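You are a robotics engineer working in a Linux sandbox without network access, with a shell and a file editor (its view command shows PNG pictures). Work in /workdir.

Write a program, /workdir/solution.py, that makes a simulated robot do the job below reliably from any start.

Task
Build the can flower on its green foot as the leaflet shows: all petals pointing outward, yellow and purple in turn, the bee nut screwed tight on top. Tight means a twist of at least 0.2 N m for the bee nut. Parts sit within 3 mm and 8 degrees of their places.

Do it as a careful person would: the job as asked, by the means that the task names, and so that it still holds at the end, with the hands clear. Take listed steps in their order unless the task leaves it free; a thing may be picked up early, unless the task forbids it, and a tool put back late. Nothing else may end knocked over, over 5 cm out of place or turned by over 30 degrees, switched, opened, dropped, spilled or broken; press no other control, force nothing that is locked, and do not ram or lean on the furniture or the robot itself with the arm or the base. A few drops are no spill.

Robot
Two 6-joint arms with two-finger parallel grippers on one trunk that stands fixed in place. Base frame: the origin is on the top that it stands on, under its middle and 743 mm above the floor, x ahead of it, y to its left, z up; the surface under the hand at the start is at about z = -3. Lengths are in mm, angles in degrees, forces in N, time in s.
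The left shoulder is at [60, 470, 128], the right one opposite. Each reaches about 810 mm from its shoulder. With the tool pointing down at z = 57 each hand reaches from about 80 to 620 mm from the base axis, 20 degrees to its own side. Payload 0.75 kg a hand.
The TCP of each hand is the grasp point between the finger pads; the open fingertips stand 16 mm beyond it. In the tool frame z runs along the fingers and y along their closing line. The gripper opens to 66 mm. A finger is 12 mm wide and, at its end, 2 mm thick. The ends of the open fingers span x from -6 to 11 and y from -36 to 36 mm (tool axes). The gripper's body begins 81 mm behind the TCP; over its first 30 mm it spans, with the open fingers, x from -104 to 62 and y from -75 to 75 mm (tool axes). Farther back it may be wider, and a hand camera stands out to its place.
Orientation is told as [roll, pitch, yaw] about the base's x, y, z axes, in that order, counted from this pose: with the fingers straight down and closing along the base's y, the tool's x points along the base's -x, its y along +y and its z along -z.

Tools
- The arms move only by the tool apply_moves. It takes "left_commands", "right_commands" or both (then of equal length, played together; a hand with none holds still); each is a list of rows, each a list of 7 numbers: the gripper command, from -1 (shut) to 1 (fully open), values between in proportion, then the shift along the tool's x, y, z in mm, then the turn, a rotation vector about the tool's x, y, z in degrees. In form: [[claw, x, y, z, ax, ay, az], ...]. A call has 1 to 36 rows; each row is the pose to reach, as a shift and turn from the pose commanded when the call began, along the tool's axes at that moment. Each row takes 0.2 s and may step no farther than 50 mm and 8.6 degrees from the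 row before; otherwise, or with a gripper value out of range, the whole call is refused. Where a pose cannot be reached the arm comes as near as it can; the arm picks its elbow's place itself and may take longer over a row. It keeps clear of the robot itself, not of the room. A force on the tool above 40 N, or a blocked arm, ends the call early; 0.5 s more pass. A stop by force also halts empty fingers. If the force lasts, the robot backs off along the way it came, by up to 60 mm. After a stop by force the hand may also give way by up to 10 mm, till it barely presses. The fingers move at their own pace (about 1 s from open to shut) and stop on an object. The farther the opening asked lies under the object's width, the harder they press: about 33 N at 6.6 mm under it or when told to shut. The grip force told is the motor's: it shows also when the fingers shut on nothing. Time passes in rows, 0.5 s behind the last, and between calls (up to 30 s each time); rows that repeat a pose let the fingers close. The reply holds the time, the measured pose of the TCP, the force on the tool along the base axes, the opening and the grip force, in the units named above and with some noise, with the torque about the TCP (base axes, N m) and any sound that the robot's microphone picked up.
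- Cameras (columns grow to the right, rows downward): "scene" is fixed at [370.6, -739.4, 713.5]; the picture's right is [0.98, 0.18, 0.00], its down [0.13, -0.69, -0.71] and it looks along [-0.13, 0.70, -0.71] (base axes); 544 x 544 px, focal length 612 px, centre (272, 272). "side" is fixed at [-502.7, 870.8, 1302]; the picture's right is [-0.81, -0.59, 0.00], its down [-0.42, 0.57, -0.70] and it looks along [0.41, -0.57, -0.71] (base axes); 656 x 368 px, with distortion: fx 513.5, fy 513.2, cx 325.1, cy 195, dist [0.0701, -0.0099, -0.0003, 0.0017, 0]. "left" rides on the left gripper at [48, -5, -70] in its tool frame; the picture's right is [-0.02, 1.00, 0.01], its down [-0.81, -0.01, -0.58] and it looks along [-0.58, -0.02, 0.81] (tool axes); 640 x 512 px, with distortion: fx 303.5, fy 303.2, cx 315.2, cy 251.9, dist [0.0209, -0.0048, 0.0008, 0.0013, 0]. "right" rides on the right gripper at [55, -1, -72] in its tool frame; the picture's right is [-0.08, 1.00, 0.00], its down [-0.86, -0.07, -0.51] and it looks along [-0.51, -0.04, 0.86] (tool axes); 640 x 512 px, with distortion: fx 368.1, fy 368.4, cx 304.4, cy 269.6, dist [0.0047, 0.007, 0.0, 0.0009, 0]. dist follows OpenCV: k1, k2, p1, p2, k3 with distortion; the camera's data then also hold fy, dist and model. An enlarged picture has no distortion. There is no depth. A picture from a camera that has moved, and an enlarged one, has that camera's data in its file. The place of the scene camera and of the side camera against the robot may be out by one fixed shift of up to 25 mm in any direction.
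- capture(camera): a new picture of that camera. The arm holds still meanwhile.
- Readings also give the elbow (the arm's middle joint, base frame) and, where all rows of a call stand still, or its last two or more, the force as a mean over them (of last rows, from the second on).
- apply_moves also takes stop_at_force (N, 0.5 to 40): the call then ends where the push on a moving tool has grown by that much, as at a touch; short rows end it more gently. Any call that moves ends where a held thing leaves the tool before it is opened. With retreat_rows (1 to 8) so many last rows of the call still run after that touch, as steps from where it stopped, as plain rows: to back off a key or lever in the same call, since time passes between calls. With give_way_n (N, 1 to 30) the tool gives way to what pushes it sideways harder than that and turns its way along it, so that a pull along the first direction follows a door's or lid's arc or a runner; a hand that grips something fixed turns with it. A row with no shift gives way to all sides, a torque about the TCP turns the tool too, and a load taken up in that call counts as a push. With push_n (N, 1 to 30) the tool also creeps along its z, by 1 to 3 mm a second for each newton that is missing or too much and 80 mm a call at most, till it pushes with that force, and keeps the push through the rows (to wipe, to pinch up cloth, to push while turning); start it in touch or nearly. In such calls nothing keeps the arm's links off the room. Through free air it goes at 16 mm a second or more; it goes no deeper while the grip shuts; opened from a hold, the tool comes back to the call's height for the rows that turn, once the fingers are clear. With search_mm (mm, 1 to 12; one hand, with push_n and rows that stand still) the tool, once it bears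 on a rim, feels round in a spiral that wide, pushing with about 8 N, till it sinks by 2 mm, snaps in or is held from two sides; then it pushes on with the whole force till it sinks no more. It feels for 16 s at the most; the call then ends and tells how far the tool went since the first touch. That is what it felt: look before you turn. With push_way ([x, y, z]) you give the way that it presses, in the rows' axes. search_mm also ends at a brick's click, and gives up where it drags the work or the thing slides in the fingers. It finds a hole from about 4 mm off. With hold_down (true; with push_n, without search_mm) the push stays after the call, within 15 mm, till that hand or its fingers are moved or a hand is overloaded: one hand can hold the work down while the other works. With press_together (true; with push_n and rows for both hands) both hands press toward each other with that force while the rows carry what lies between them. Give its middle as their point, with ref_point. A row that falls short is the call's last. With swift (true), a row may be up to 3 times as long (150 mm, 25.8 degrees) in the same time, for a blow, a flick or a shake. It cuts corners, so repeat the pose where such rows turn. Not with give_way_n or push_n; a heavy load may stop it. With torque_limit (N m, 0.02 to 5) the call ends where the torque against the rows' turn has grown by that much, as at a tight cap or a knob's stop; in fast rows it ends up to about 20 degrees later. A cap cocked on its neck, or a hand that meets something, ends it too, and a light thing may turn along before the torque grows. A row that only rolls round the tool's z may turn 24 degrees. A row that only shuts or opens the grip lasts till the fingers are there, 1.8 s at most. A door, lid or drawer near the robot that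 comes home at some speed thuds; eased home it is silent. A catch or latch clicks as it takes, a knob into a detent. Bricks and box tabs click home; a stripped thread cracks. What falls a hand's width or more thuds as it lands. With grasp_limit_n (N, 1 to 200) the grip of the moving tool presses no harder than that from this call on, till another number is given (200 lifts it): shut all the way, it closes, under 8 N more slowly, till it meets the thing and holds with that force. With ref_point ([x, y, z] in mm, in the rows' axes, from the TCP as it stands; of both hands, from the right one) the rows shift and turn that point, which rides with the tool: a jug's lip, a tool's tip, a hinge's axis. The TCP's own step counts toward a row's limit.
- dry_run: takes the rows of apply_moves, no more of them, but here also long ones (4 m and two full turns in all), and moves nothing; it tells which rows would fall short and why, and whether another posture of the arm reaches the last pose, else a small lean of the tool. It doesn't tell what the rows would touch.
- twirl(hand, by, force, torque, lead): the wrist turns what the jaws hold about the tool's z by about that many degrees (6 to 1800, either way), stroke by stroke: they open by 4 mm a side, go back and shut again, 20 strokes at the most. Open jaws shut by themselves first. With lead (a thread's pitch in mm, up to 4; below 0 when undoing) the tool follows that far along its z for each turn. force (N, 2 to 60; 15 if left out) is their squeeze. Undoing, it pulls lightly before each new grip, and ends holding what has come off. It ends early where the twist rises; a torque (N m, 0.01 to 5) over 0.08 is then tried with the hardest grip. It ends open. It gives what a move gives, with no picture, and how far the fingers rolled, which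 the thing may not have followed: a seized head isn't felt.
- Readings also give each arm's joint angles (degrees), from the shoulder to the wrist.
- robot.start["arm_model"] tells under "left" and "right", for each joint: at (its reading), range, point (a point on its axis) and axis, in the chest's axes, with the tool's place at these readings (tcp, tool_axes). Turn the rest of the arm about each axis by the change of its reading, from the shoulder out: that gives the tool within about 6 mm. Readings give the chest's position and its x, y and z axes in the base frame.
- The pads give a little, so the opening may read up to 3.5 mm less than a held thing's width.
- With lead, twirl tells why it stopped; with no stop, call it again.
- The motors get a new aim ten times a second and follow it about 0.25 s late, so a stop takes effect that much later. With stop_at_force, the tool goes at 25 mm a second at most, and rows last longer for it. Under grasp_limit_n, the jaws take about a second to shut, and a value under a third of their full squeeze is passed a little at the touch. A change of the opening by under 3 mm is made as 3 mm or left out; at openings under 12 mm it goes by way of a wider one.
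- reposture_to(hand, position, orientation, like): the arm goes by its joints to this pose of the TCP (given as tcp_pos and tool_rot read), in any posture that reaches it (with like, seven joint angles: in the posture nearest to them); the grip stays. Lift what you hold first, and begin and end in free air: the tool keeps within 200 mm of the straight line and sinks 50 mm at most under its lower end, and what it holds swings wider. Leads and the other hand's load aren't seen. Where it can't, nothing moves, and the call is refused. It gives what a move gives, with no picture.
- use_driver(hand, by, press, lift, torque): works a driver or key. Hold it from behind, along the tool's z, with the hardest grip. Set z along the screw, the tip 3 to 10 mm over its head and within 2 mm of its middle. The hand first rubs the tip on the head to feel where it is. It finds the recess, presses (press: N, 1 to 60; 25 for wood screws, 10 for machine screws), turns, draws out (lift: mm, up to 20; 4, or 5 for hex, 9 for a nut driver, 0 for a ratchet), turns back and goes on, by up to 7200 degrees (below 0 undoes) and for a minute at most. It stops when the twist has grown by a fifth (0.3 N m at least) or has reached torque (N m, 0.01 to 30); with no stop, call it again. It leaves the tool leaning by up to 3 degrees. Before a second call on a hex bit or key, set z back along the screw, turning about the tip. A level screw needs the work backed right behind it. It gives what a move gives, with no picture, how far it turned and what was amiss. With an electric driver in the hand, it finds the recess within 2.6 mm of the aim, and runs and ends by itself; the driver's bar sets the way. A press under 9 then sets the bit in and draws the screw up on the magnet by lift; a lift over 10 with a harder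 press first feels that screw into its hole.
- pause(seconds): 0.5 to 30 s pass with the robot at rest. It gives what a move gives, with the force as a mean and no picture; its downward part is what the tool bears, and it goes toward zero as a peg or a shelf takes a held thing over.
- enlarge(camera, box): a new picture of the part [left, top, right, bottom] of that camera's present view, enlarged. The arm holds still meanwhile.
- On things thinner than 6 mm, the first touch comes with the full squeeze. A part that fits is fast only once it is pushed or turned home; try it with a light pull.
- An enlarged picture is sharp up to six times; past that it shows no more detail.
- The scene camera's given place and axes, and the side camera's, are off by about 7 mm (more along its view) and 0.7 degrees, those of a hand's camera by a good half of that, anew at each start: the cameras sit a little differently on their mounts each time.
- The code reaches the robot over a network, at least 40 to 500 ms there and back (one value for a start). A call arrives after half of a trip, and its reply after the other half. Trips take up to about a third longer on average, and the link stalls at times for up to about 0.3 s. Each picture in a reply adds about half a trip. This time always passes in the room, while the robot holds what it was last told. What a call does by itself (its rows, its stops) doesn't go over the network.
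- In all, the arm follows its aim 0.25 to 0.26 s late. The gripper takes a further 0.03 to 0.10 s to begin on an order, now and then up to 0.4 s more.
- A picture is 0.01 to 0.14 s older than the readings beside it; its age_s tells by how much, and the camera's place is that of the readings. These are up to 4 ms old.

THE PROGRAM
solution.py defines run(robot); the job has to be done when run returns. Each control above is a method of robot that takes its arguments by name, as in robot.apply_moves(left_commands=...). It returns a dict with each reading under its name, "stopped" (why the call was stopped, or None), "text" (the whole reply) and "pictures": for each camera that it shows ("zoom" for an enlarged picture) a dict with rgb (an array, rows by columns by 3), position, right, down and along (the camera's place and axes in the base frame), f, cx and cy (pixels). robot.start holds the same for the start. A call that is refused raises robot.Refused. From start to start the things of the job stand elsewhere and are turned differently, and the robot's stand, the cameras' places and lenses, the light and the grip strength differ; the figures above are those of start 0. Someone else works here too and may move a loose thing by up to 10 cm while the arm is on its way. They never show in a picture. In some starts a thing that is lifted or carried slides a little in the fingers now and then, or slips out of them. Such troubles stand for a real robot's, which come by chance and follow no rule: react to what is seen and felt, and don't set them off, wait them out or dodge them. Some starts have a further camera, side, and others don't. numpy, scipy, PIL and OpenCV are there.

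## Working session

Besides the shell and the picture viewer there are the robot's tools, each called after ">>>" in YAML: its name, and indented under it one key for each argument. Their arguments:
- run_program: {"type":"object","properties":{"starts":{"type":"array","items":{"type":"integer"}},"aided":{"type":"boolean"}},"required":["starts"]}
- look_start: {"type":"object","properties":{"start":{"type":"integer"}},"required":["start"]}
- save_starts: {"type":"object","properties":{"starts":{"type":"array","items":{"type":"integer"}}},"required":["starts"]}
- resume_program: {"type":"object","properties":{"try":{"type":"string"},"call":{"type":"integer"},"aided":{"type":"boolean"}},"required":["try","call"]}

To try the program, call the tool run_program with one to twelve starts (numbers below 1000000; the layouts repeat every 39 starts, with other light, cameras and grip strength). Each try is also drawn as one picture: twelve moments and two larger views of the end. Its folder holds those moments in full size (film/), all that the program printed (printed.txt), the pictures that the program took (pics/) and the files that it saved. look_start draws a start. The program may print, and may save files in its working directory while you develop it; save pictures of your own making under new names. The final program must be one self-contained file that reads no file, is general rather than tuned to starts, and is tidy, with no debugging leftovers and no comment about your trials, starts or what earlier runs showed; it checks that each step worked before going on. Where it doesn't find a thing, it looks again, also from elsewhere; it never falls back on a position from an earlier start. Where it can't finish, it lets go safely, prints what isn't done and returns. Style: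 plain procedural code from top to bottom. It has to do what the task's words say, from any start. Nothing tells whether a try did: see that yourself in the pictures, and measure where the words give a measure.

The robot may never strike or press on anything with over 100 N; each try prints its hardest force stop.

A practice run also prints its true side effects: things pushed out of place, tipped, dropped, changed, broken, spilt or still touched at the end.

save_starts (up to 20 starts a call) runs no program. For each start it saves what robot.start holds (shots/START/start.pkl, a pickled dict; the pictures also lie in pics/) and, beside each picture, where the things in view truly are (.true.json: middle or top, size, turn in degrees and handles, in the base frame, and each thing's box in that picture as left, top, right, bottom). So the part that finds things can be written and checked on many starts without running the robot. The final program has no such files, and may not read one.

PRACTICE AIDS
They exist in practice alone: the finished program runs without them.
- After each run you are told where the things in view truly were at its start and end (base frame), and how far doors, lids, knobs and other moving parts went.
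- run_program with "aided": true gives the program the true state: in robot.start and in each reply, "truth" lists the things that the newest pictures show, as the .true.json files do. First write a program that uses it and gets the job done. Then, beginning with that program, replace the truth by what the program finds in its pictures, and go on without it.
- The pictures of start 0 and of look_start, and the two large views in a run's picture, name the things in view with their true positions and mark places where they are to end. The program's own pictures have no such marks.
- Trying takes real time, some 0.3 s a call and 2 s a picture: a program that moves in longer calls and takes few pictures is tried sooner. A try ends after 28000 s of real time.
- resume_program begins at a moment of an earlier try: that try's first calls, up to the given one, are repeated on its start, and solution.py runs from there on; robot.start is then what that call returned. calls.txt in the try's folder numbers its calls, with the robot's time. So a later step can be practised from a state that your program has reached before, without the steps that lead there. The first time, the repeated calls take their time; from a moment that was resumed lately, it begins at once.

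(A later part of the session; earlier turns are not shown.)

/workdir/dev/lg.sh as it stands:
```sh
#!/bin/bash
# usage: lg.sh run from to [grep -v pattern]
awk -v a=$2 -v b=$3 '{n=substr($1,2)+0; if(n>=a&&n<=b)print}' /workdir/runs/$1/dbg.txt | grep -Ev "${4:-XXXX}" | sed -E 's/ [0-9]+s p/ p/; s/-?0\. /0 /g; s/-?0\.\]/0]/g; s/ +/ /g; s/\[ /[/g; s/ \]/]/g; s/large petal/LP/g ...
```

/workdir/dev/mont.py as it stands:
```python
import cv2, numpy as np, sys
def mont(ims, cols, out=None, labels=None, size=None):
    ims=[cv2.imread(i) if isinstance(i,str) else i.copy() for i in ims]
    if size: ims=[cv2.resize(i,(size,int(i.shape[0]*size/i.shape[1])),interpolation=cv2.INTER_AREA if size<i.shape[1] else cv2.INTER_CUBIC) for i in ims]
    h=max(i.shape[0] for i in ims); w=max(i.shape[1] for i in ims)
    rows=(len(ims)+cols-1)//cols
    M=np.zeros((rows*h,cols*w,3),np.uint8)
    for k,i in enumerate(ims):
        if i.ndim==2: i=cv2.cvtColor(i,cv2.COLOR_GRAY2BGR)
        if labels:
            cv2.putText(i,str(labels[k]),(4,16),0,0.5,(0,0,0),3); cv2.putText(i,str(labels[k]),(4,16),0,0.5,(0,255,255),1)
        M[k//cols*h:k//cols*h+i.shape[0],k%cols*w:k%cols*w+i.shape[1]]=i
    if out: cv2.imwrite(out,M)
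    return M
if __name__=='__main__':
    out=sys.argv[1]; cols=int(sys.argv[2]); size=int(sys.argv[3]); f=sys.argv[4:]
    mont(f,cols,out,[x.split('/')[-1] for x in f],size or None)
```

>>> run_program:
  starts: [29,1,0,22]

```text
start 29: the program ran to its end; ended at 1105 s after 875 calls; force stops 0; side effects: none; picture: runs/036_start29/film.png
truly, at the start (base frame, mm): flower foot middle [378.0, 0.0, 68.0], turned 170.0 degrees; long stem bead middle [422.0, 68.0, 7.0], turned 114.0 degrees; pair of leaves middle [477.0, -63.0, 2.0], turned -93.0 degrees; long stem bead middle [265.0, 21.0, 7.0], turned -67.0 degrees; large slotted disc middle [341.0, 101.0, 7.0], turned -3.0 degrees; spacer bead middle [246.0, -14.0, 3.0], turned 162.0 degrees; small slotted disc middle [277.0, -154.0, 7.0], turned -157.0 degrees; domed bead middle [519.0, -314.0, 2.0], turned 78.0 degrees; large petal middle [159.0, -139.0, -1.0], turned -92.0 degrees; large petal middle [377.0, -321.0, 15.0], turned -95.0 degrees; large petal middle [199.0, -398.0, -1.0], turned -121.0 degrees; large petal middle [109.0, -255.0, -1.0], turned 140.0 degrees; large petal middle [358.0, -123.0, -1.0], turned -161.0 degrees; large petal middle [451.0, -199.0, -1.0], turned 95.0 degrees; small petal middle [149.0, -36.0, 7.0], turned 64.0 degrees; small petal middle [188.0, 241.0, 7.0], turned -7.0 degrees
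truly, at the end (base frame, mm): flower foot middle [368.0, -40.0, 68.0], turned 173.0 degrees; long stem bead middle [368.0, -40.0, 55.0], turned -5.0 degrees; pair of leaves middle [368.0, -40.0, 39.0], turned -178.0 degrees; long stem bead middle [368.0, -40.0, 24.0], turned 63.0 degrees; large slotted disc middle [368.0, -40.0, 76.0], turned 1.0 degrees; spacer bead middle [368.0, -40.0, 92.0], turned -179.0 degrees; small slotted disc middle [368.0, -40.0, 109.0], turned -28.0 degrees; domed bead middle [519.0, -314.0, 2.0], turned 78.0 degrees; large petal middle [340.0, -91.0, 78.0], turned -119.0 degrees; large petal middle [398.0, -90.0, 78.0], turned -59.0 degrees; large petal middle [426.0, -39.0, 78.0], turned 2.0 degrees; large petal middle [396.0, 10.0, 78.0], turned 62.0 degrees; large petal middle [338.0, 9.0, 78.0], turned 121.0 degrees; large petal middle [310.0, -42.0, 78.0], turned -179.0 degrees; small petal middle [407.0, -62.0, 110.0], turned -29.0 degrees; small petal middle [222.0, 41.0, 7.0], turned -64.0 degrees
Not done: a small petal is not in its place, a small petal is not in its place, a dome is not in its place, a bee is not in its place, the nut is not tight.
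{'calls': 875, 'pics': 321} 1209 124

start 1: the program ran to its end; ended at 1026 s after 913 calls; force stops 1, the hardest at 41 N; side effects: none; picture: runs/036_start1/film.png
truly, at the start (base frame, mm): flower foot middle [383.0, 240.0, 73.0], turned -94.0 degrees; long stem bead middle [190.0, -42.0, 10.0], turned 39.0 degrees; pair of leaves middle [338.0, 381.0, 5.0], turned -178.0 degrees; long stem bead middle [401.0, 143.0, 10.0], turned -24.0 degrees; large slotted disc middle [282.0, 61.0, 10.0], turned 6.0 degrees; spacer bead middle [233.0, 445.0, 6.0], turned 99.0 degrees; small slotted disc middle [139.0, 231.0, 10.0], turned 94.0 degrees; domed bead middle [499.0, 371.0, 5.0], turned -84.0 degrees; large petal middle [223.0, -149.0, 1.0], turned -68.0 degrees; large petal middle [259.0, 235.0, 1.0], turned 53.0 degrees; large petal middle [86.0, 66.0, 1.0], turned -32.0 degrees; large petal middle [489.0, -116.0, 1.0], turned 12.0 degrees; large petal middle [384.0, 33.0, 1.0], turned 45.0 degrees; large petal middle [362.0, -95.0, 1.0], turned -5.0 degrees; small petal middle [270.0, 517.0, 9.0], turned 102.0 degrees; small petal middle [405.0, 570.0, 9.0], turned 48.0 degrees
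truly, at the end (base frame, mm): flower foot middle [389.0, 243.0, 73.0], turned -140.0 degrees; long stem bead middle [389.0, 243.0, 60.0], turned -45.0 degrees; pair of leaves middle [389.0, 243.0, 43.0], turned -43.0 degrees; long stem bead middle [389.0, 243.0, 27.0], turned -103.0 degrees; large slotted disc middle [389.0, 243.0, 81.0], turned -45.0 degrees; spacer bead middle [390.0, 243.0, 99.0], turned 60.0 degrees; small slotted disc middle [389.0, 243.0, 116.0], turned 43.0 degrees; domed bead middle [390.0, 243.0, 132.0], turned -146.0 degrees; large petal middle [347.0, 286.0, 84.0], turned 135.0 degrees; large petal middle [432.0, 200.0, 84.0], turned -45.0 degrees; large petal middle [373.0, 185.0, 84.0], turned -106.0 degrees; large petal middle [331.0, 228.0, 84.0], turned -165.0 degrees; large petal middle [447.0, 259.0, 84.0], turned 16.0 degrees; large petal middle [405.0, 302.0, 84.0], turned 75.0 degrees; small petal middle [356.0, 212.0, 117.0], turned -137.0 degrees; small petal middle [379.0, 288.0, 117.0], turned 103.0 degrees
The flower is built; the wrist read 0.58 N m at the nut.
{'calls': 913, 'pics': 341} 1503 91

start 0: the program ran to its end; ended at 710 s after 655 calls; force stops 0; side effects: none; picture: runs/036_start0/film.png
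truly, at the start (base frame, mm): flower foot middle [148.0, 49.0, 71.0], turned 98.0 degrees; long stem bead middle [232.0, 20.0, 8.0], turned -172.0 degrees; pair of leaves middle [407.0, -26.0, 3.0], turned 6.0 degrees; long stem bead middle [178.0, 148.0, 8.0], turned 109.0 degrees; large slotted disc middle [338.0, -226.0, 8.0], turned -75.0 degrees; spacer bead middle [240.0, -131.0, 4.0], turned -59.0 degrees; small slotted disc middle [414.0, 65.0, 8.0], turned -76.0 degrees; domed bead middle [465.0, -366.0, 3.0], turned 26.0 degrees; large petal middle [342.0, -102.0, -1.0], turned -27.0 degrees; large petal middle [289.0, -3.0, -1.0], turned -7.0 degrees; large petal middle [198.0, -361.0, 7.0], turned 141.0 degrees; large petal middle [138.0, -101.0, -1.0], turned 26.0 degrees; large petal middle [109.0, -231.0, -1.0], turned 157.0 degrees; large petal middle [422.0, -216.0, -1.0], turned -163.0 degrees; small petal middle [417.0, 208.0, 7.0], turned -133.0 degrees; small petal middle [417.0, -122.0, 7.0], turned -94.0 degrees
truly, at the end (base frame, mm): flower foot middle [148.0, 49.0, 71.0], turned 98.0 degrees; long stem bead middle [148.0, 50.0, 25.0], turned -101.0 degrees; pair of leaves middle [148.0, 50.0, 42.0], turned 59.0 degrees; long stem bead middle [148.0, 49.0, 58.0], turned 118.0 degrees; large slotted disc middle [148.0, 49.0, 79.0], turned 57.0 degrees; spacer bead middle [240.0, -131.0, 4.0], turned -59.0 degrees; small slotted disc middle [414.0, 65.0, 8.0], turned -76.0 degrees; domed bead middle [465.0, -366.0, 3.0], turned 26.0 degrees; large petal middle [208.0, 46.0, 82.0], turned -4.0 degrees; large petal middle [88.0, 53.0, 82.0], turned 176.0 degrees; large petal middle [198.0, -361.0, 7.0], turned 141.0 degrees; large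 petal middle [176.0, -4.0, 82.0], turned -62.0 degrees; large petal middle [116.0, -2.0, 82.0], turned -121.0 degrees; large petal middle [345.0, -23.0, -1.0], turned 59.0 degrees; small petal middle [417.0, 208.0, 7.0], turned -133.0 degrees; small petal middle [417.0, -122.0, 7.0], turned -94.0 degrees
Not done: a large petal is not in its place, a large petal is not in its place, a spacer is not in its place, a small disc is not in its place, a small petal is not in its place, a small petal is not in its place, a small petal is not in its place, a small petal is not in its place, a small petal is not in its place, a small petal is not in its place, a dome is not in its place, a bee is not in its place, the nut is not tight.
{'calls': 655, 'pics': 303} 838 66

start 22: the program ran to its end; ended at 1210 s after 933 calls; force stops 0; side effects: none; picture: runs/036_start22/film.png
truly, at the start (base frame, mm): flower foot middle [348.0, 81.0, 72.0], turned 180.0 degrees; long stem bead middle [177.0, 193.0, 9.0], turned 70.0 degrees; pair of leaves middle [431.0, 27.0, 4.0], turned -102.0 degrees; long stem bead middle [222.0, 236.0, 9.0], turned -11.0 degrees; large slotted disc middle [403.0, 206.0, 9.0], turned -129.0 degrees; spacer bead middle [320.0, 349.0, 5.0], turned -154.0 degrees; small slotted disc middle [350.0, -85.0, 9.0], turned -140.0 degrees; domed bead middle [454.0, -87.0, 4.0], turned -46.0 degrees; large petal middle [249.0, 11.0, 0.0], turned 81.0 degrees; large petal middle [340.0, -288.0, 12.0], turned -52.0 degrees; large petal middle [141.0, 26.0, 0.0], turned 90.0 degrees; large petal middle [139.0, -241.0, 0.0], turned -149.0 degrees; large petal middle [228.0, -287.0, 8.0], turned -164.0 degrees; large petal middle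 [133.0, -118.0, 0.0], turned -153.0 degrees; small petal middle [80.0, 167.0, 9.0], turned -32.0 degrees; small petal middle [529.0, 355.0, 9.0], turned -8.0 degrees
truly, at the end (base frame, mm): flower foot middle [349.0, 79.0, 72.0], turned 152.0 degrees; long stem bead middle [349.0, 79.0, 59.0], turned 24.0 degrees; pair of leaves middle [349.0, 79.0, 43.0], turned -175.0 degrees; long stem bead middle [349.0, 79.0, 26.0], turned -32.0 degrees; large slotted disc middle [349.0, 79.0, 80.0], turned -171.0 degrees; spacer bead middle [349.0, 79.0, 98.0], turned -171.0 degrees; small slotted disc middle [349.0, 79.0, 115.0], turned -141.0 degrees; domed bead middle [348.0, 78.0, 131.0], turned -45.0 degrees; large petal middle [370.0, 135.0, 83.0], turned 69.0 degrees; large petal middle [327.0, 23.0, 83.0], turned -112.0 degrees; large petal middle [386.0, 32.0, 83.0], turned -51.0 degrees; large petal middle [311.0, 125.0, 83.0], turned 129.0 degrees; large petal middle [289.0, 69.0, 83.0], turned -171.0 degrees; large petal middle [408.0, 88.0, 83.0], turned 8.0 degrees; small petal middle [384.0, 108.0, 116.0], turned 40.0 degrees; small petal middle [392.0, 62.0, 116.0], turned -21.0 degrees
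The flower is built; the wrist read 0.53 N m at the nut.
{'calls': 933, 'pics': 320} 1578 95
```

View /workdir/runs/036_start1/film.png

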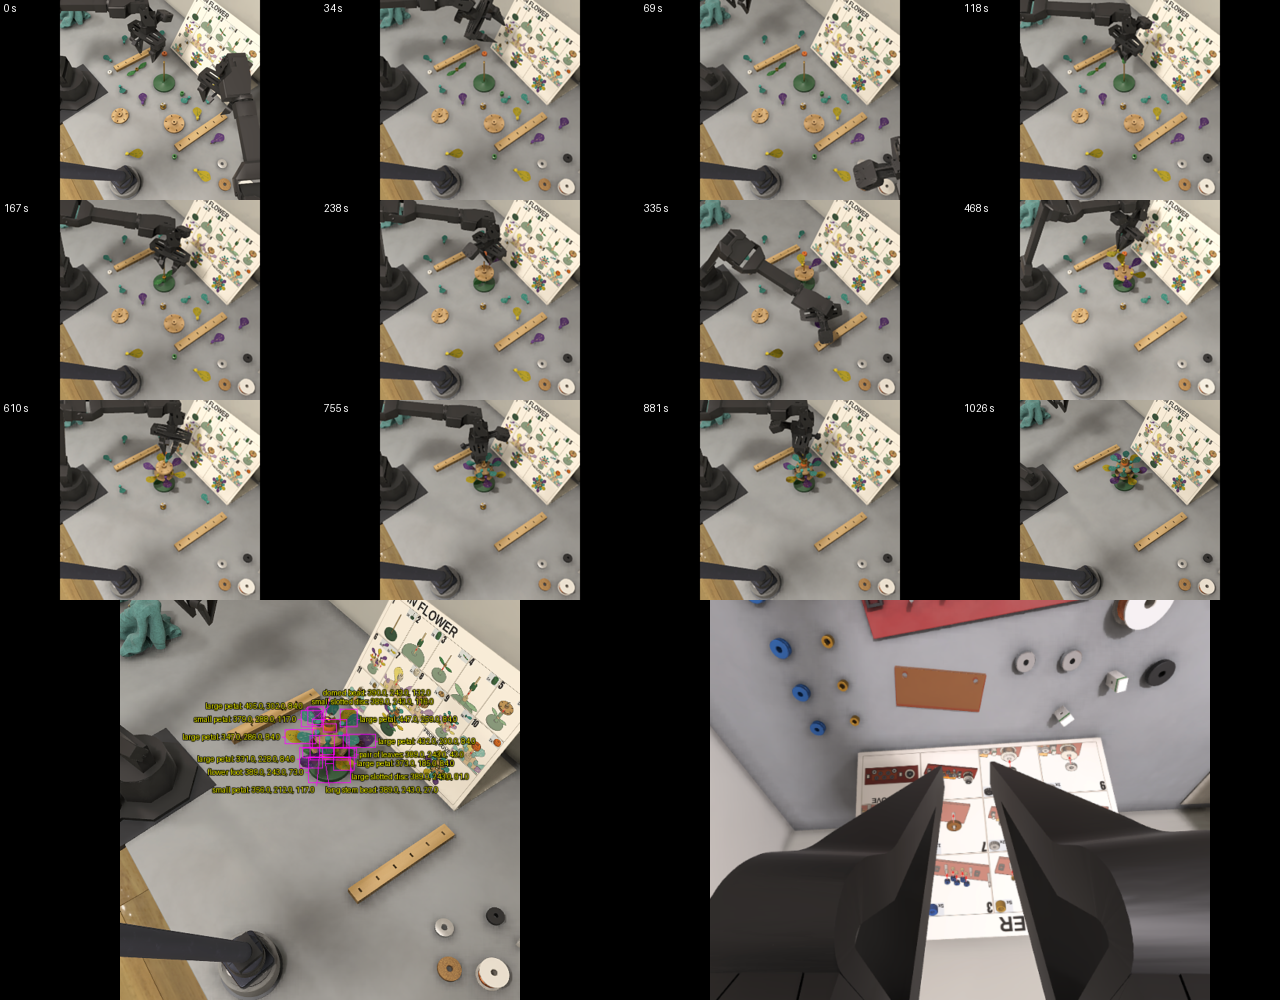

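```bash
cd /workdir; for k in 29 1 0 22; do echo == $k; grep -E "SETBACK|ERROR|STOPPED|SOUND|SEARCH|SET_ASIDE|NOTE_SLIP|FIND_FL|END|INSPECT|GIVE" runs/036_start$k/dbg.txt | cut -c1-140 | head -50; done
```

```text
== 29
[289 274s p168] SET_ASIDE right None calls 6
[367 388s p185] FIND_FLOWER left False calls 4
[367 388s p185] STEP-SETBACK the flower is not seen
[377 402s p190] FIND_FLOWER left False calls 4
[377 402s p190] STEP-SETBACK the flower is not seen
[387 417s p195] FIND_FLOWER left False calls 4
[387 417s p195] STEP-SETBACK the flower is not seen
[397 432s p200] FIND_FLOWER left False calls 4
[397 432s p200] STEP-SETBACK the flower is not seen
[403 440s p201] SET_ASIDE left None calls 6
[569 650s p242] INSPECT
[602 689s p254] INSPECT
[670 776s p271] STEP-SETBACK the small petal did not go in
[679 787s p273] STEP-SETBACK the small petal did not go in
[776 911s p297] STEP-SETBACK there is no way to get a small petal to its place
[776 911s p297] STEP-SETBACK there is no way to get a small petal to its place
[782 930s p298] SET_ASIDE left None calls 6
[785 939s p299] STEP-SETBACK the small petal has shifted
[809 981s p305] STEP-SETBACK the small petal is not where it was
[816 986s p310] SEARCH small petal True calls 7
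[846 1039s p315] STEP-SETBACK there is no way to get a small petal to its place
[846 1039s p315] STEP-SETBACK there is no way to get a small petal to its place
[852 1058s p316] SET_ASIDE left None calls 6
[855 1069s p317] STEP-SETBACK the small petal has shifted
[873 1100s p320] SET_ASIDE left None calls 6
[875 1105s p320] END ['small petal'] 4 [0.0]
== 1
[332 294s p195] STEP-SETBACK the large petal is not held well
[334 297s p195] NOTE_SLIP left the large petal has slipped out of the fingers calls 2
[334 297s p195] STEP-SETBACK the large petal has slipped out of the fingers
[342 302s p201] SEARCH large petal True calls 8
[484 485s p232] INSPECT
[503 503s p242] STEP-SETBACK the spacer is not where it was
[512 506s p249] SEARCH spacer True calls 9
[532 532s p254] INSPECT
[728 770s p303] INSPECT
[863 965s p330] STOPPED apply_moves stopped in row 4 (left hand): the force on the tool passed its limit at 41 N (the readings are from afte
[865 968s p330] STEP-SETBACK stopped in row 4 (left hand): the force on the tool passed its limit at 41 N (the readings are from after the s
[896 1006s p332] INSPECT
[913 1026s p340] END [] 0 [0.58]
== 0
[225 191s p158] STEP-SETBACK the leaves did not go in
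[235 202s p160] STEP-SETBACK the leaves did not go in
[396 368s p249] SEARCH large petal True calls 94
[531 546s p277] STEP-SETBACK the large petal did not go in
[541 558s p279] STEP-SETBACK the large petal did not go in
[550 569s p281] STEP-SETBACK the large petal did not go in
[561 582s p283] STEP-SETBACK the large petal did not go in
[567 590s p284] SET_ASIDE right None calls 6
[589 620s p288] STEP-SETBACK the large petal did not go in
[593 624s p290] STEP-SETBACK the large petal has slid in the fingers
[622 667s p295] STEP-SETBACK the large petal did not go in
[631 678s p297] STEP-SETBACK the large petal did not go in
[639 687s p299] STEP-SETBACK the large petal did not go in
[647 696s p301] STEP-SETBACK the large petal did not go in
[653 704s p302] SET_ASIDE left None calls 6
[655 710s p302] END ['large petal'] 12 [0.0]
== 22
[196 161s p151] STEP-SETBACK the bead did not go in
[233 209s p157] SET_ASIDE left None calls 6
[252 235s p160] SET_ASIDE left None calls 6
[272 264s p164] STEP-SETBACK the leaves did not go in
[383 430s p187] STEP-SETBACK the large petal has shifted
[516 615s p215] STEP-SETBACK the large petal is not held well
[518 618s p215] NOTE_SLIP right the large petal has slipped out of the fingers calls 2
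[518 618s p215] STEP-SETBACK the large petal has slipped out of the fingers
[524 622s p219] SEARCH large petal True calls 6
[548 657s p225] INSPECT
[584 708s p237] INSPECT
[783 972s p286] INSPECT
[912 1181s p309] INSPECT
[933 1210s p319] END [] 0 [0.53]
```

```bash
cd /workdir && dev/lg.sh 036_start29 170 215 'settle|dip' ; echo ...; dev/lg.sh 036_start29 340 440 'settle|dip'; echo ...; dev/lg.sh 036_start29 745 875 'settle|dip'; cat dev/f2.py dev/f3.py
```

```text
[170 p150] [0.11 0.15 -0.04 2.13 -3.71 -0.16 -0.22 -0.12 0.17 0.26 -0.15 0 -0.2 0.05 0.32 -1.81 -0.9 -3.59 -0.07 0.07 -0.11 0.36 0.37 -0.04 -4.26 93.3
[170 p150] MOVE foot green built [385. -6. -4.] tilt 0 1.7 l az 120 lean 42 steps 1 
[173 p151] look_at foot T [0.92/0.95] [-0.9 -0.3 0] [0 0 0]
[179 p151] push [18.2 12.6 -0.1] [-2.2, 18.0, 2.1]
[183 p152] look_at foot T [0.93/0.83] [0.2 0.6 0.1] [0 0 0]
[183 p152] MOVE foot green built [374. -34. -4.] tilt 0 1.7 l az 120 lean 42 steps 1 
[185 p153] look_at foot T [0.94/0.95] [-0.5 -0.7 0] [0 0 0]
[194 p153] push [11.3 8.9 -0.4] [-5.1, 18.4, 3.3]
[198 p154] look_at foot T [0.97/0.80] [1.3 0.6 0.7] [0 0 0]
[198 p154] MOVE foot green built [374. -41. -4.] tilt 0 1.7 l az 105 lean 42 steps 1 
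[200 p155] look_at foot T [0.96/0.95] [-0.4 -0.8 0] [0 0 0]
[207 p155] push [16.7 9.9 0.1] [-1.0, 12.8, 1.9]
[211 p156] look_at foot T [0.99/0.75] [0.3 -0.3 0] [0 0 0]
[211 p156] MOVE foot green built [374. -41. -4.] tilt 0 1.7 l az 105 lean 42 steps 1 
[213 p157] look_at foot T [0.91/0.96] [-0.2 -0.1 0] [0 0 0]
...
[343 p177] push [0.3 -0.7 -0.9] [3.1, -3.1, 5.6]
[347 p178] look_at bead T [0.95/0.68] [0.6 -1. -0.9] [0 0 0]
[347 p178] MOVE large disc wood loose [350 96. -4.] tilt 0 0.6 l az 0 lean -25 steps 1 
[349 p179] look_at large disc T [0.94/1.00] [0.4 -0.2 0.1] [0 0 -0.2]
[357 p180] in_hand T [0.92/0.61] gap 17.3 [0.2 -0.2 0.5] [0.1 -0.1 0]
[357 p180] MOVE large disc wood held [350 95. -4.] tilt 0 0.0 l az 0 lean -25 steps 1 
[359 p181] look_at foot False [None, None] [0 0 0] [0 0 0]
[361 p182] look_at foot False [None, None] [0 0 0] [0 0 0]
[363 p183] look_at foot False [None, None] [0 0 0] [0 0 0]
[367 p185] FIND_FLOWER left False calls 4
[367 p185] STEP-SETBACK the flower is not seen
[367 p185] MOVE large disc wood held [350 95. -4.] tilt 0 2.5 l az 0 lean -25 steps 1 
[369 p186] look_at foot False [None, None] [0 0 0] [0 0 0]
[371 p187] look_at foot False [None, None] [0 0 0] [0 0 0]
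[373 p188] look_at foot False [None, None] [0 0 0] [0 0 0]
[377 p190] FIND_FLOWER left False calls 4
[377 p190] STEP-SETBACK the flower is not seen
[377 p190] MOVE large disc wood held [350 95. -4.] tilt 0 5.0 l az 0 lean -25 steps 1 
[379 p191] look_at foot False [None, None] [0 0 0] [0 0 0]
[381 p192] look_at foot False [None, None] [0 0 0] [0 0 0]
[383 p193] look_at foot False [None, None] [0 0 0] [0 0 0]
[387 p195] FIND_FLOWER left False calls 4
[387 p195] STEP-SETBACK the flower is not seen
[387 p195] MOVE large disc wood held [350 95. -4.] tilt 0 7.5 l az 0 lean -25 steps 1 
[389 p196] look_at foot False [None, None] [0 0 0] [0 0 0]
[391 p197] look_at foot False [None, None] [0 0 0] [0 0 0]
[393 p198] look_at foot False [None, None] [0 0 0] [0 0 0]
[397 p200] FIND_FLOWER left False calls 4
[397 p200] STEP-SETBACK the flower is not seen
[399 p201] in_hand T [0.94/0.61] gap 17.3 [0.1 0 0] [0 0 -0.2]
[403 p201] SET_ASIDE left None calls 6
[403 p201] MOVE large disc wood loose [290 119. -4.] tilt 0 0.6 l az 30 lean 25 steps 1 
[405 p202] look_at large disc T [0.98/0.94] [-0.3 0.9 -1.1] [0.4 -0.1 0]
[413 p203] in_hand T [0.91/0.60] gap 17.5 [0.8 -0.2 -1.2] [0.2 -0.1 0.1]
[413 p203] MOVE large disc wood held [290 120 -5.] tilt 0 0.0 l az 30 lean 25 steps 1 
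[415 p204] look_at foot T [0.95/0.38] [0.7 0 0] [0 0 0]
[417 p205] in_hand T [0.92/0.60] gap 17.5 [0 0 0] [0 -0.1 0]
[421 p205] push [0.2 -0.5 0] [2.1, -2.1, 4.8]
[425 p206] look_at large disc T [0.97/0.92] [0.2 -0.6 -1.1] [0.1 -0.1 0.2]
[425 p206] MOVE LP yellow loose [344. -221. 5.] tilt 23 0.0 r az 0 lean -0 steps 1 1
[428 p207] look_at LP T [0.90/1.00] [0.3 0.2 -0.4] [0.1 0.2 0]
[435 p208] in_hand T [0.86/0.39] gap 9.6 [0 0 0.2] [-0.6 -0.1 -0.3]
[435 p208] MOVE LP yellow held [344. -221. 5.] tilt 23 0.0 r az -0 lean 0 steps 1 1
[437 p209] look_at large disc T [0.90/0.91] [1.8 0.7 0.8] [0.2 0.2 0]
[439 p210] in_hand T [0.88/0.39] gap 9.6 [-0.2 0 0.3] [0.2 -0.2 0]
...
[749 p291] in_hand T [0.89/0.42] gap 9.6 [0 0.1 -0.3] [-1.8 0.3 -0.7]
[749 p291] MOVE SP teal held [524. 262. 4.] tilt 0 0.0 l az -0 lean 16 steps 1 5
[751 p292] look_at small disc T [0.96/0.56] [-1.4 -0.5 -0.6] [-0.1 0.1 -0.1]
[753 p293] in_hand T [0.81/0.41] gap 9.6 [-1.1 0 1.4] [0.2 -1.7 0.1]
[760 p293] push [1.4 0.2 -0.5] [12.5, -16.3, 2.4]
[761 p294] in_hand T [0.93/0.42] gap 9.6 [1. -0.1 -1.4] [0.6 1. -0.1]
[765 p295] look_at SP T [0.90/1.00] [1.8 -0.3 0.3] [-0.2 -0.2 0.4]
[765 p295] MOVE SP teal loose [180 240 5.] tilt 0 2.0 l az 30 lean 35 steps 1 4
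[767 p296] look_at SP T [0.91/1.00] [-0.8 0.3 -0.4] [0.3 -0.5 -0.2]
[776 p297] in_hand T [0.74/0.51, 0.85/0.53] gap 9.8 [0.5 0 -2.6] [-1.7 8.4 -1.1]
[776 p297] STEP-SETBACK there is no way to get a SP to its place
[776 p297] STEP-SETBACK there is no way to get a SP to its place
[778 p298] in_hand T [0.88/0.49] gap 9.6 [-0.2 -0.1 0.3] [0.7 -0.5 0.3]
[782 p298] SET_ASIDE left None calls 6
[782 p298] MOVE SP teal loose [271. 100 6.] tilt 26 0.2 r az 165 lean -8 steps 1 1
[785 p299] look_at SP T [None, None, 0.85/1.00] [-0.4 -2.9 -3.7] [65.9 -14.5 -19.5]
[785 p299] STEP-SETBACK the SP has shifted
[785 p299] MOVE SP teal loose [270 97. 2.] tilt 90 16.3 l az -105 lean -54 steps 2 
[788 p300] look_at SP T [0.83/1.00] [-1.8 -0.7 -0.8] [-0.1 -0.3 0.9]
[796 p301] in_hand T [0.86/0.55] gap 9.6 [0.2 -0.2 -0.7] [0.5 -0.9 0.3]
[796 p301] MOVE SP teal held [269. 97. 1.] tilt 90 7.3 l az -105 lean -53 steps 2 
[798 p302] in_hand T [0.82/0.55] gap 9.6 [0.2 0 -0.4] [0.8 -0.4 0.7]
[802 p302] MOVE SP teal loose [177. 68. 6.] tilt 26 0.0 r az -180 lean -0 steps 1 1
[805 p303] look_at SP False [None, None] [0 0 0] [0 0 0]
[807 p304] look_at SP False [None, None] [0 0 0] [0 0 0]
[809 p305] look_at SP False [None, None] [0 0 0] [0 0 0]
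[809 p305] STEP-SETBACK the SP is not where it was
[813 p307] parts_in [180 44. 4.] 32 [(SP, teal, 0.71)] 0.2
[816 p310] SEARCH SP T calls 7
[816 p310] MOVE SP teal loose [171. 54. 1.] tilt 89 38.0 l az 75 lean 65 steps 3 
[819 p311] look_at SP T [0.90/1.00] [-1.7 -0.6 0.5] [1. -0.2 0.4]
[827 p312] in_hand T [0.86/0.31] gap 9.6 [-0.2 -0.1 -0.4] [-1.4 -0.4 0.4]
[827 p312] MOVE SP teal held [169. 53. 1.] tilt 90 28.0 l az 76 lean 66 steps 3 
[829 p313] in_hand T [None, 0.79/0.31] gap 9.6 [1.1 -0.1 -0.6] [-12.3 9.4 8.1]
[834 p313] MOVE SP teal loose [240 33. 5.] tilt 91 7.9 l az 75 lean 35 steps 1 4
[836 p314] look_at SP T [0.85/0.96] [-0.8 -4. -3.4] [0 2.9 -0.1]
[846 p315] in_hand T [0.72/0.24, 0.77/0.24] gap 9.6 [0.1 0 -0.2] [2.7 -1.1 -6.]
[846 p315] STEP-SETBACK there is no way to get a SP to its place
[846 p315] STEP-SETBACK there is no way to get a SP to its place
[848 p316] in_hand T [0.68/0.24, 0.75/0.25] gap 9.6 [-2.8 0.1 4.6] [-0.6 -6.3 -0.5]
[852 p316] SET_ASIDE left None calls 6
[852 p316] MOVE SP teal loose [231. 61. 4.] tilt 36 0.0 r az -180 lean -0 steps 1 1
[855 p317] look_at SP T [None, None, 0.76/0.94] [-6.9 -7.5 -2.2] [56.3 4.5 7.8]
[855 p317] STEP-SETBACK the SP has shifted
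[855 p317] MOVE SP teal loose [258. 307. 5.] tilt 0 2.0 l az 30 lean 35 steps 1 4
[858 p318] look_at SP T [0.93/1.00] [-0.6 0.2 0.2] [-0.4 0 -0.2]
[867 p319] in_hand T [0.82/0.39] gap 9.6 [-0.4 0 0.4] [-0.4 -1. -0.4]
[869 p320] in_hand T [0.82/0.39] gap 9.6 [-0.1 0 0.1] [0 -0.2 0]
[873 p320] SET_ASIDE left None calls 6
[875 p320] END [SP] 4 [0.0]
from off import *
def notes(run):
    for i,b in pickle.load(open(f'/workdir/runs/{run}/notes.pkl','rb')): yield i,pickle.loads(b)
def setstate(s):
    W,A=s; f=WORLD.get('fixed'); WORLD.update(W); WORLD['fixed']=f; [ARMS[h].update(A[h]) for h in HANDS]
    if abs(SHAPES['foot']['height']/152.6-W['scale'])>1e-6: build_shapes(W['scale'])
if __name__=='__main__':
    # usage: run picnumbers...
    run=sys.argv[1]; L,P=load(run); want=[int(a) for a in sys.argv[2:]]; ims=[]; N={}
    for i,a in notes(run): N[i]=a
    for i in want:
        p=pic(P[i]); a=N.get(i)
        if a: setstate(a[-1]); im=overlay(p,[s for s in a[3] if s][-1:] if a[0]!='parts_in' else a[3])
        else: im=bgr(p)
        cv2.putText(im,str(i),(5,35),0,1.2,(0,0,255),2); cv2.imwrite(f'/tmp/f2_{len(ims)}.png',im); ims.append(f'/tmp/f2_{len(ims)}.png')
    import subprocess; n=len(ims); c=min(n,3 if n<10 else 4)
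    subprocess.run(['python3','/workdir/dev/mont.py','/workdir/view/a.png',str(c),str(min(640,1500//c))]+ims)
from f2 import *
# refit in-hand / look_at pictures from the assumed pose, show whatever the fit gives
import subprocess
ims=[]
for arg in sys.argv[1:]:
    if 'start' in arg:
        run=arg; L,P=load(run); N=dict(notes(run)); continue
    i=int(arg); p=pic(P[i]); a=N[i]; setstate(a[-1]); part=WORLD['parts'][a[2]]; hand=a[1]
    if a[0]=='in_hand': ARMS[hand]['load']=part; pose=pose_at(hand,p['joints'])@inv(part['grasp'])
    else: pose=part['pose']
    sc=screens_in(p,pose[:3,3],part)
    s=fit_pose(p,part['kind'],pose,sc,2.5,(2.,4.)); s=fit_pose(p,part['kind'],s['pose'],sc,1.2,(2.,4.))
    print(run,i,a[0],'%.2f/%.2f'%(s['score'],s['shown']),'paint %.2f'%paint_share(p,s,part['colour']) if 'local' in s else '',six_of(inv(pose)@s['pose']).round(1))
    cv2.imwrite(f'/tmp/{i}.png',overlay(p,[s])); ims.append(f'/tmp/{i}.png')
n=len(ims); c=min(n,3 if n<10 else 4)
subprocess.run(['python3','/workdir/dev/mont.py','/workdir/view/a.png',str(c),str(min(640,1440//c))]+ims)
```

```bash
cd /workdir && export OMP_NUM_THREADS=1 && dev/lg.sh 036_start29 212 290 'settle|dip|look_at'; python3 dev/f2.py 036_start29 181 182 184 185 299 303
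```

```text
[219 p157] push [17. 10.1 0] [0.3, 12.4, 0.5]
[223 p158] MOVE foot green built [373. -40 -4.] tilt 0 1.7 l az 120 lean 42 steps 1 
[231 p159] push [12.1 9.9 0.3] [-5.2, 19.4, 4.4]
[235 p160] MOVE bead green loose [273. 16. -4.] tilt 0 0.0 r az 15 lean -0 steps 1 
[251 p162] in_hand T [0.89/0.70] gap 15.1 [0 -0.1 0.1] [0 0.2 0]
[251 p162] MOVE bead green held [273. 17. -3.] tilt 0 0.0 r az 15 lean -0 steps 1 
[255 p164] in_hand T [0.85/0.70] gap 15.1 [0 0 0.1] [-0.1 0 0]
[268 p164] push [0.5 0.5 0.7] [-0.1, 1.5, 4.4]
[272 p165] MOVE LP yellow loose [389. -120 5.] tilt 23 0.0 r az 0 lean -0 steps 1 
[283 p167] in_hand T [0.87/0.38] gap 9.6 [-0.1 -0.2 0.8] [1.3 -0.2 0.4]
[285 p168] in_hand T [0.89/0.38] gap 9.6 [-0.1 0 0.1] [0 -0.1 0]
[289 p168] SET_ASIDE right None calls 6
[289 p168] MOVE leaves green loose [484. -70 -4.] tilt 0 0.2 r az -30 lean -16 steps 1 
```

View /workdir/view/a.png

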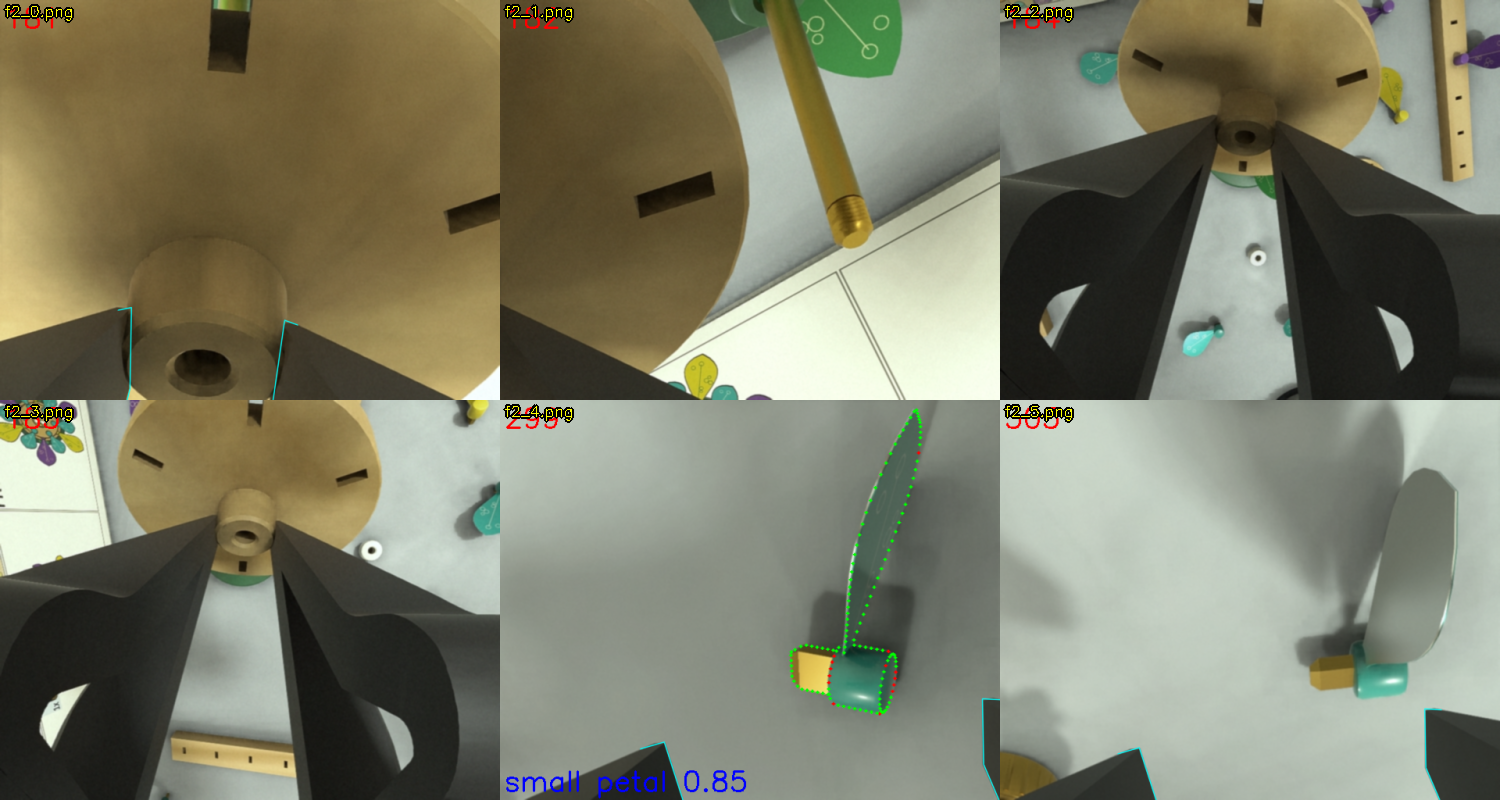

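```bash
cd /workdir && cat src/50_fitting.py; grep -n "rests" src/20_shapes.py
```

```text
# ---------------------------------------------------------------- finding a part's pose in a picture

GOOD_FIT = 0.55


def facing_edges(shape, eye):
    """Which edge samples show from this place in the part's frame, unless something is in front."""
    edges = shape["edges"]
    first, second = (np.einsum("ij,ij->i", eye - edges[:, :3], edges[:, i:i + 3]) > 0 for i in (6, 9))
    return np.flatnonzero(np.where(edges[:, 12] < 0, first & second, (first != second) | (first & (edges[:, 12] > 0))))


def behind(points, eye, planes, margin=0.0):
    """Which points a convex solid hides from the eye."""
    slope = (eye - points) @ planes[:, :3].T
    crossing = (margin - points @ planes[:, :3].T - planes[:, 3]) / np.where(slope == 0, 1e-9, slope)
    return np.where(slope < 0, crossing, 0).max(1, initial=0) < np.where(slope >= 0, crossing, 1).min(1, initial=1)


def hand_screens(hand, gap, part=None):
    """What the hand and its load put in the camera's way, as (pose, planes) in the tool frame."""
    screens, load = [(np.eye(4), planes_of(corners)) for corners in finger_solids(gap)], ARMS[hand]["load"]
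    if load and load is not part:
        screens += [(inv(load["grasp"]), planes) for planes in SHAPES[load["kind"]]["planes"]]
    return screens


def part_screens(place, part=None):
    return [(near["pose"], planes) for near in parts_that_are("loose", "built")
            if near is not part and norm((middle_of(near) - place)[:2]) < 100
            for planes in SHAPES[near["kind"]]["planes"]]


def screens_in(picture, place, part=None):
    tool = pose_at(picture["hand"], picture["joints"])
    return [(tool @ pose, planes) for pose, planes in hand_screens(picture["hand"], picture["gap"], part)] + \
        part_screens(place, part)


def unscreened(points, eye, screens, margin=0.3):
    free = np.ones(len(points), bool)
    for pose, planes in screens:
        back = inv(pose)
        free[free] = ~behind(moved(back, points[free]), moved(back, eye), planes, margin)
    return free


def middle_of(part):
    return moved(part["pose"], SHAPES[part["kind"]]["middle"])


def seen_edges(picture, kind, pose, screens):
    """The edge samples that the picture shows, and their share of those that face the camera."""
    shape, camera = SHAPES[kind], camera_of(picture)
    eye = moved(inv(pose), camera[:3, 3])
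    chosen = facing_edges(shape, eye)
    for piece, planes in enumerate(shape["planes"]):
        chosen = chosen[(shape["edges piece"][chosen] == piece) | ~behind(shape["edges"][chosen, :3], eye, planes, -0.05)]
    points = moved(pose, shape["edges"][chosen, :3])
    shown = inside(picture, pixels(picture, moved(inv(camera), points))) & unscreened(points, camera[:3, 3], screens)
    return shape["edges"][chosen[shown]], shown.sum() / max(len(shown), 1)


def drawn_edges(picture, local, edges):
    """The pixels of edge samples, and the edges' normals in the picture."""
    spots = pixels(picture, moved(local, edges[:, :3]))
    ways = unit(pixels(picture, moved(local, edges[:, :3] + 0.1 * edges[:, 3:6])) - spots)
    return spots, ways[:, ::-1] * [-1, 1]


def contrasts(picture, spots, normals, reach):
    """The strength of an edge of the right direction at each offset along the normals."""
    step = max(0.5, reach / 20)
    offsets = np.arange(-int(reach / step) - 2, int(reach / step) + 3) * step
    grid = spots[:, None] + normals[:, None] * offsets[:, None]
    left, middle, right = (cv2.remap(picture["rgb"], np.float32(grid + side * normals[:, None, ::-1] * [-1.5, 1.5]),
                                     None, cv2.INTER_LINEAR, borderMode=cv2.BORDER_REPLICATE) for side in (-1, 0, 1))
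    mean = (left + middle + right) / 3
    across = norm(mean[:, 2:] - mean[:, :-2], axis=2) / min(2 * step, 3)
    return offsets[1:-1], np.maximum(across - norm(left - right, axis=2)[:, 1:-1] / 3, 0)


def nearest_edges(picture, spots, normals, reach):
    """How far along each normal the picture's edge lies, and whether there is one."""
    offsets, strength = contrasts(picture, spots, normals, reach)
    before, at, after = strength[:, :-2], strength[:, 1:-1], strength[:, 2:]
    peaks = at * (at >= before) * (at > after) * (at > 1.5)
    best = np.arange(len(spots)), (np.sqrt(peaks) * np.exp(-1.2 * (offsets[1:-1] / reach) ** 2)).argmax(1)
    fine = 0.5 * (before - after)[best] / np.minimum((before - 2 * at + after)[best], -1e-6)
    return offsets[1:-1][best[1]] + np.clip(fine, -1, 1) * (offsets[1] - offsets[0]), peaks[best] > 0


def edge_slopes(picture, local, edges, normals):
    """How many pixels each edge moves for a shift or a turn in the part's own frame."""
    points = moved(local, edges[:, :3])
    pull = np.c_[normals, -(normals * points[:, :2]).sum(1) / points[:, 2]] * picture["focal"] / points[:, 2:]
    pull = pull @ local[:3, :3]
    return np.c_[pull, np.radians(np.cross(edges[:, :3], pull))]


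def slide_onto_edges(picture, local, edges, reach, depth):
    """Shifts a pose in the camera's frame to where most of its edges meet edges of the picture."""
    spots, normals = drawn_edges(picture, local, edges)
    ray = moved(local, edges[:, :3]).mean(0)
    per_mm = picture["focal"] / ray[2]
    steps = np.linspace(-reach, reach, 2 * int(min(reach * per_mm / 1.5, 12)) + 3)
    shifts = np.array(list(itertools.product(steps, steps, np.linspace(-depth, depth, 5))))
    shifts = shifts * [1, 1, 0] + shifts[:, 2:] * unit(ray)
    travels = shifts @ local[:3, :3] @ edge_slopes(picture, local, edges, normals)[:, :3].T
    offsets, strength = contrasts(picture, spots, normals, np.abs(travels).max())
    strength = cv2.GaussianBlur(strength / (strength + 8), (3, 1), 0.6)
    cells = np.round((travels - offsets[0]) / (offsets[1] - offsets[0])).astype(int)
    return shift(*shifts[strength[np.arange(len(edges)), cells].sum(1).argmax()]) @ local


def fit_pose(picture, kind, pose, screens=(), reach=2.0, slack=(8.0, 8.0)):
    """Fits a part's edges to the picture. Slack tells how many mm and degrees the given pose may be off."""
    camera = camera_of(picture)
    prior = local = inv(camera) @ pose
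    stiffness = np.diag(np.repeat(slack, 6 // len(slack)) ** -2.0)
    per_mm = picture["focal"] / max(moved(local, SHAPES[kind]["middle"])[2], 40)
    widest = max(3.0, per_mm * min(reach, SHAPES[kind]["radius"] / 20))
    for turn_number, window in enumerate([*np.geomspace(widest, 2.5, 7), 2.5, 2.5]):
        if turn_number % 4 == 0:
            edges, shown = seen_edges(picture, kind, camera @ local, screens)
            if len(edges) < 20:
                return dict(kind=kind, pose=pose, score=0.0, shown=0.0)
        if turn_number == 0:
            local = slide_onto_edges(picture, local, edges[::1 + len(edges) // 160], reach, slack[0] / 2)
        spots, normals = drawn_edges(picture, local, edges)
        gaps, found = nearest_edges(picture, spots, normals, window)
        slopes, step = edge_slopes(picture, local, edges, normals), np.zeros(6)
        for width in window / np.array([1, 2, 3.5]):
            weights = found / (1 + ((gaps - slopes @ step) / width) ** 2) ** 2 * 1200 / len(edges) / window ** 2
            knowledge = slopes.T @ (slopes * weights[:, None])
            step = np.linalg.solve(knowledge + stiffness, slopes.T @ (weights * gaps) + stiffness @ six_of(inv(local) @ prior))
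        local = local @ nudge(step)
    score = np.mean(found & (np.abs(gaps - slopes @ step) < max(0.8, 0.1 * per_mm)))
    return dict(kind=kind, pose=camera @ local, local=local, score=score, shown=shown, hand=picture["hand"],
                joints=picture["joints"], scale=WORLD["scale"], doubt=inv(knowledge + stiffness))


def paint_share(picture, sighting, colour):
    """The share of a part's painted surface that shows this colour, glare left out."""
    shape, local = SHAPES[sighting["kind"]], sighting["local"]
    skin, eye = shape["skin"][shape["painted"]], inv(local)[:3, 3]
    skin = skin[np.einsum("ij,ij->i", unit(eye - skin[:, :3]), skin[:, 3:]) > 0.3]
    spots = pixels(picture, moved(local, skin[:, :3]))
    spots = spots[inside(picture, spots) & ~values_at(finger_mask(picture), spots)]
    right = values_at(colour_mask(picture, colour), spots)
    glare = ~right & (values_at(picture["rgb"], spots).max(1, initial=0) > 205) & (values_at(tones(picture)[1], spots) < 0.3)
    return right.sum() / (3 + np.sum(~glare))


def turned_rests(kind, rests):
    """The given poses, each turned about the vertical in fine steps."""
    period, step = SHAPES[kind]["period"], min(20.0, 300 / SHAPES[kind]["radius"])
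    return [turn("z", angle) @ rest for rest in rests
            for angle in np.arange(0, max(period, 1) if abs(rest[2, 2]) > 0.9999 else 360, step)]


def likely_poses(picture, kind, patch, place, rests, count):
    """The best of the given ways to lie near a place, by coarse edges and by a patch of the part's colour."""
    shape, camera = SHAPES[kind], camera_of(picture)
    back = inv(camera)
    cell = max(0.5, shape["radius"] / 42)
    shrink = min(1.0, moved(back, place)[2] / picture["focal"] / cell)
    small = dict(focal=picture["focal"] * shrink, centre=(picture["centre"] + 0.5) * shrink - 0.5)
    corner = pixels(small, moved(back, place)) - 64
    small["centre"] = small["centre"] - corner
    rgb, paint = (cv2.warpAffine(cv2.resize(image, None, fx=shrink, fy=shrink, interpolation=cv2.INTER_AREA),
                                 np.c_[np.eye(2), -corner], (128, 128), borderMode=cv2.BORDER_REPLICATE)
                  for image in (picture["rgb"], np.float32(patch)))
    slope = (cv2.Sobel(rgb, -1, 1, 0) + 1j * cv2.Sobel(rgb, -1, 0, 1)) / 8
    grain = (slope ** 2).sum(2) / ((np.abs(slope) ** 2).sum(2) + 60)
    waves = np.fft.fftfreq(128) ** 2
    grain, paint = np.fft.fft2(grain) * np.exp(-16 * (waves + waves[:, None])), np.fft.fft2(paint)
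    skin, ranked = shape["skin"][shape["painted"]], []
    for rest in rests:
        local = back @ shift(*(place - moved(rest, shape["middle"]))[:2], WORLD["table"]) @ rest
        eye = inv(local)[:3, 3]
        spots, normals = drawn_edges(small, local, shape["edges"][facing_edges(shape, eye)])
        facing = np.maximum(np.einsum("ij,ij->i", unit(eye - skin[:, :3]), skin[:, 3:]), 0)
        match = 0
        for seen, where, weights in ((grain, spots, (normals @ [1, 1j]) ** 2 / len(spots)),
                                     (paint, pixels(small, moved(local, skin[:, :3])), 0.3 * facing / facing.sum())):
            pattern = np.zeros((128, 128), np.complex64)
            np.add.at(pattern, tuple(np.round(where[:, ::-1]).astype(int).T % 128), weights)
            match = match + seen * np.fft.fft2(pattern).conj()
        match = np.fft.ifft2(match).real
        way = wrap(np.array(np.unravel_index(match.argmax(), match.shape))[::-1], 128)
        middle = moved(camera @ local, shape["middle"])
        target = on_level(picture, pixels(picture, moved(back, middle)) + way / shrink, middle[2] - WORLD["table"])[0]
        ranked.append((match.max(), shift(*target - middle) @ camera @ local))
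    chosen = []
    for _, pose in sorted(ranked, key=lambda entry: -entry[0]):
        if len(chosen) < count and all(np.trace(pose[:3, :3].T @ taken[:3, :3]) < 2.94 for taken in chosen):
            chosen.append(pose)
    return chosen


def best_fit(picture, kind, colour, poses, part=None, **options):
    """The best fit from these poses, if it is good and the part has its colour."""
    screens, best = screens_in(picture, poses[0][:3, 3], part), None
    for pose in poses:
        sighting = fit_pose(picture, kind, pose, screens, **options)
        if 0.33 < sighting["score"]:
            again = fit_pose(picture, kind, sighting["pose"], screens, **dict(options, reach=1.2))
            sighting = again if again["score"] > sighting["score"] - 0.03 else sighting
        if sighting["score"] > (best["score"] if best else GOOD_FIT) and paint_share(picture, sighting, colour) > 0.35:
            best = dict(sighting, colour=colour)
            if best["score"] > 0.85:
                break
    return best


def ways_to_lie(kind, thorough):
    """The poses in which a part is looked for: the common ones, or the rare ones and any slant."""
    rests = SHAPES[kind]["rests"]
    if not thorough:
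        return turned_rests(kind, rests.values() if "petal" in kind else [rests["upright"]])
    slants = [turn("y", pitch) @ turn("x", roll) for pitch in (-40, -12, 15) for roll in range(15, 360, 30)]
    if "petal" not in kind:
        slants = [*list(rests.values())[1:], turn("x", 20)]
    return turned_rests(kind, [shift(z=-moved(pose, SHAPES[kind]["hull"])[:, 2].min()) @ pose for pose in slants])


134:        shape["rests"] = {name: shift(z=-moved(pose, hull)[:, 2].min()) @ pose for name, pose in leanings(kind).items()}
```

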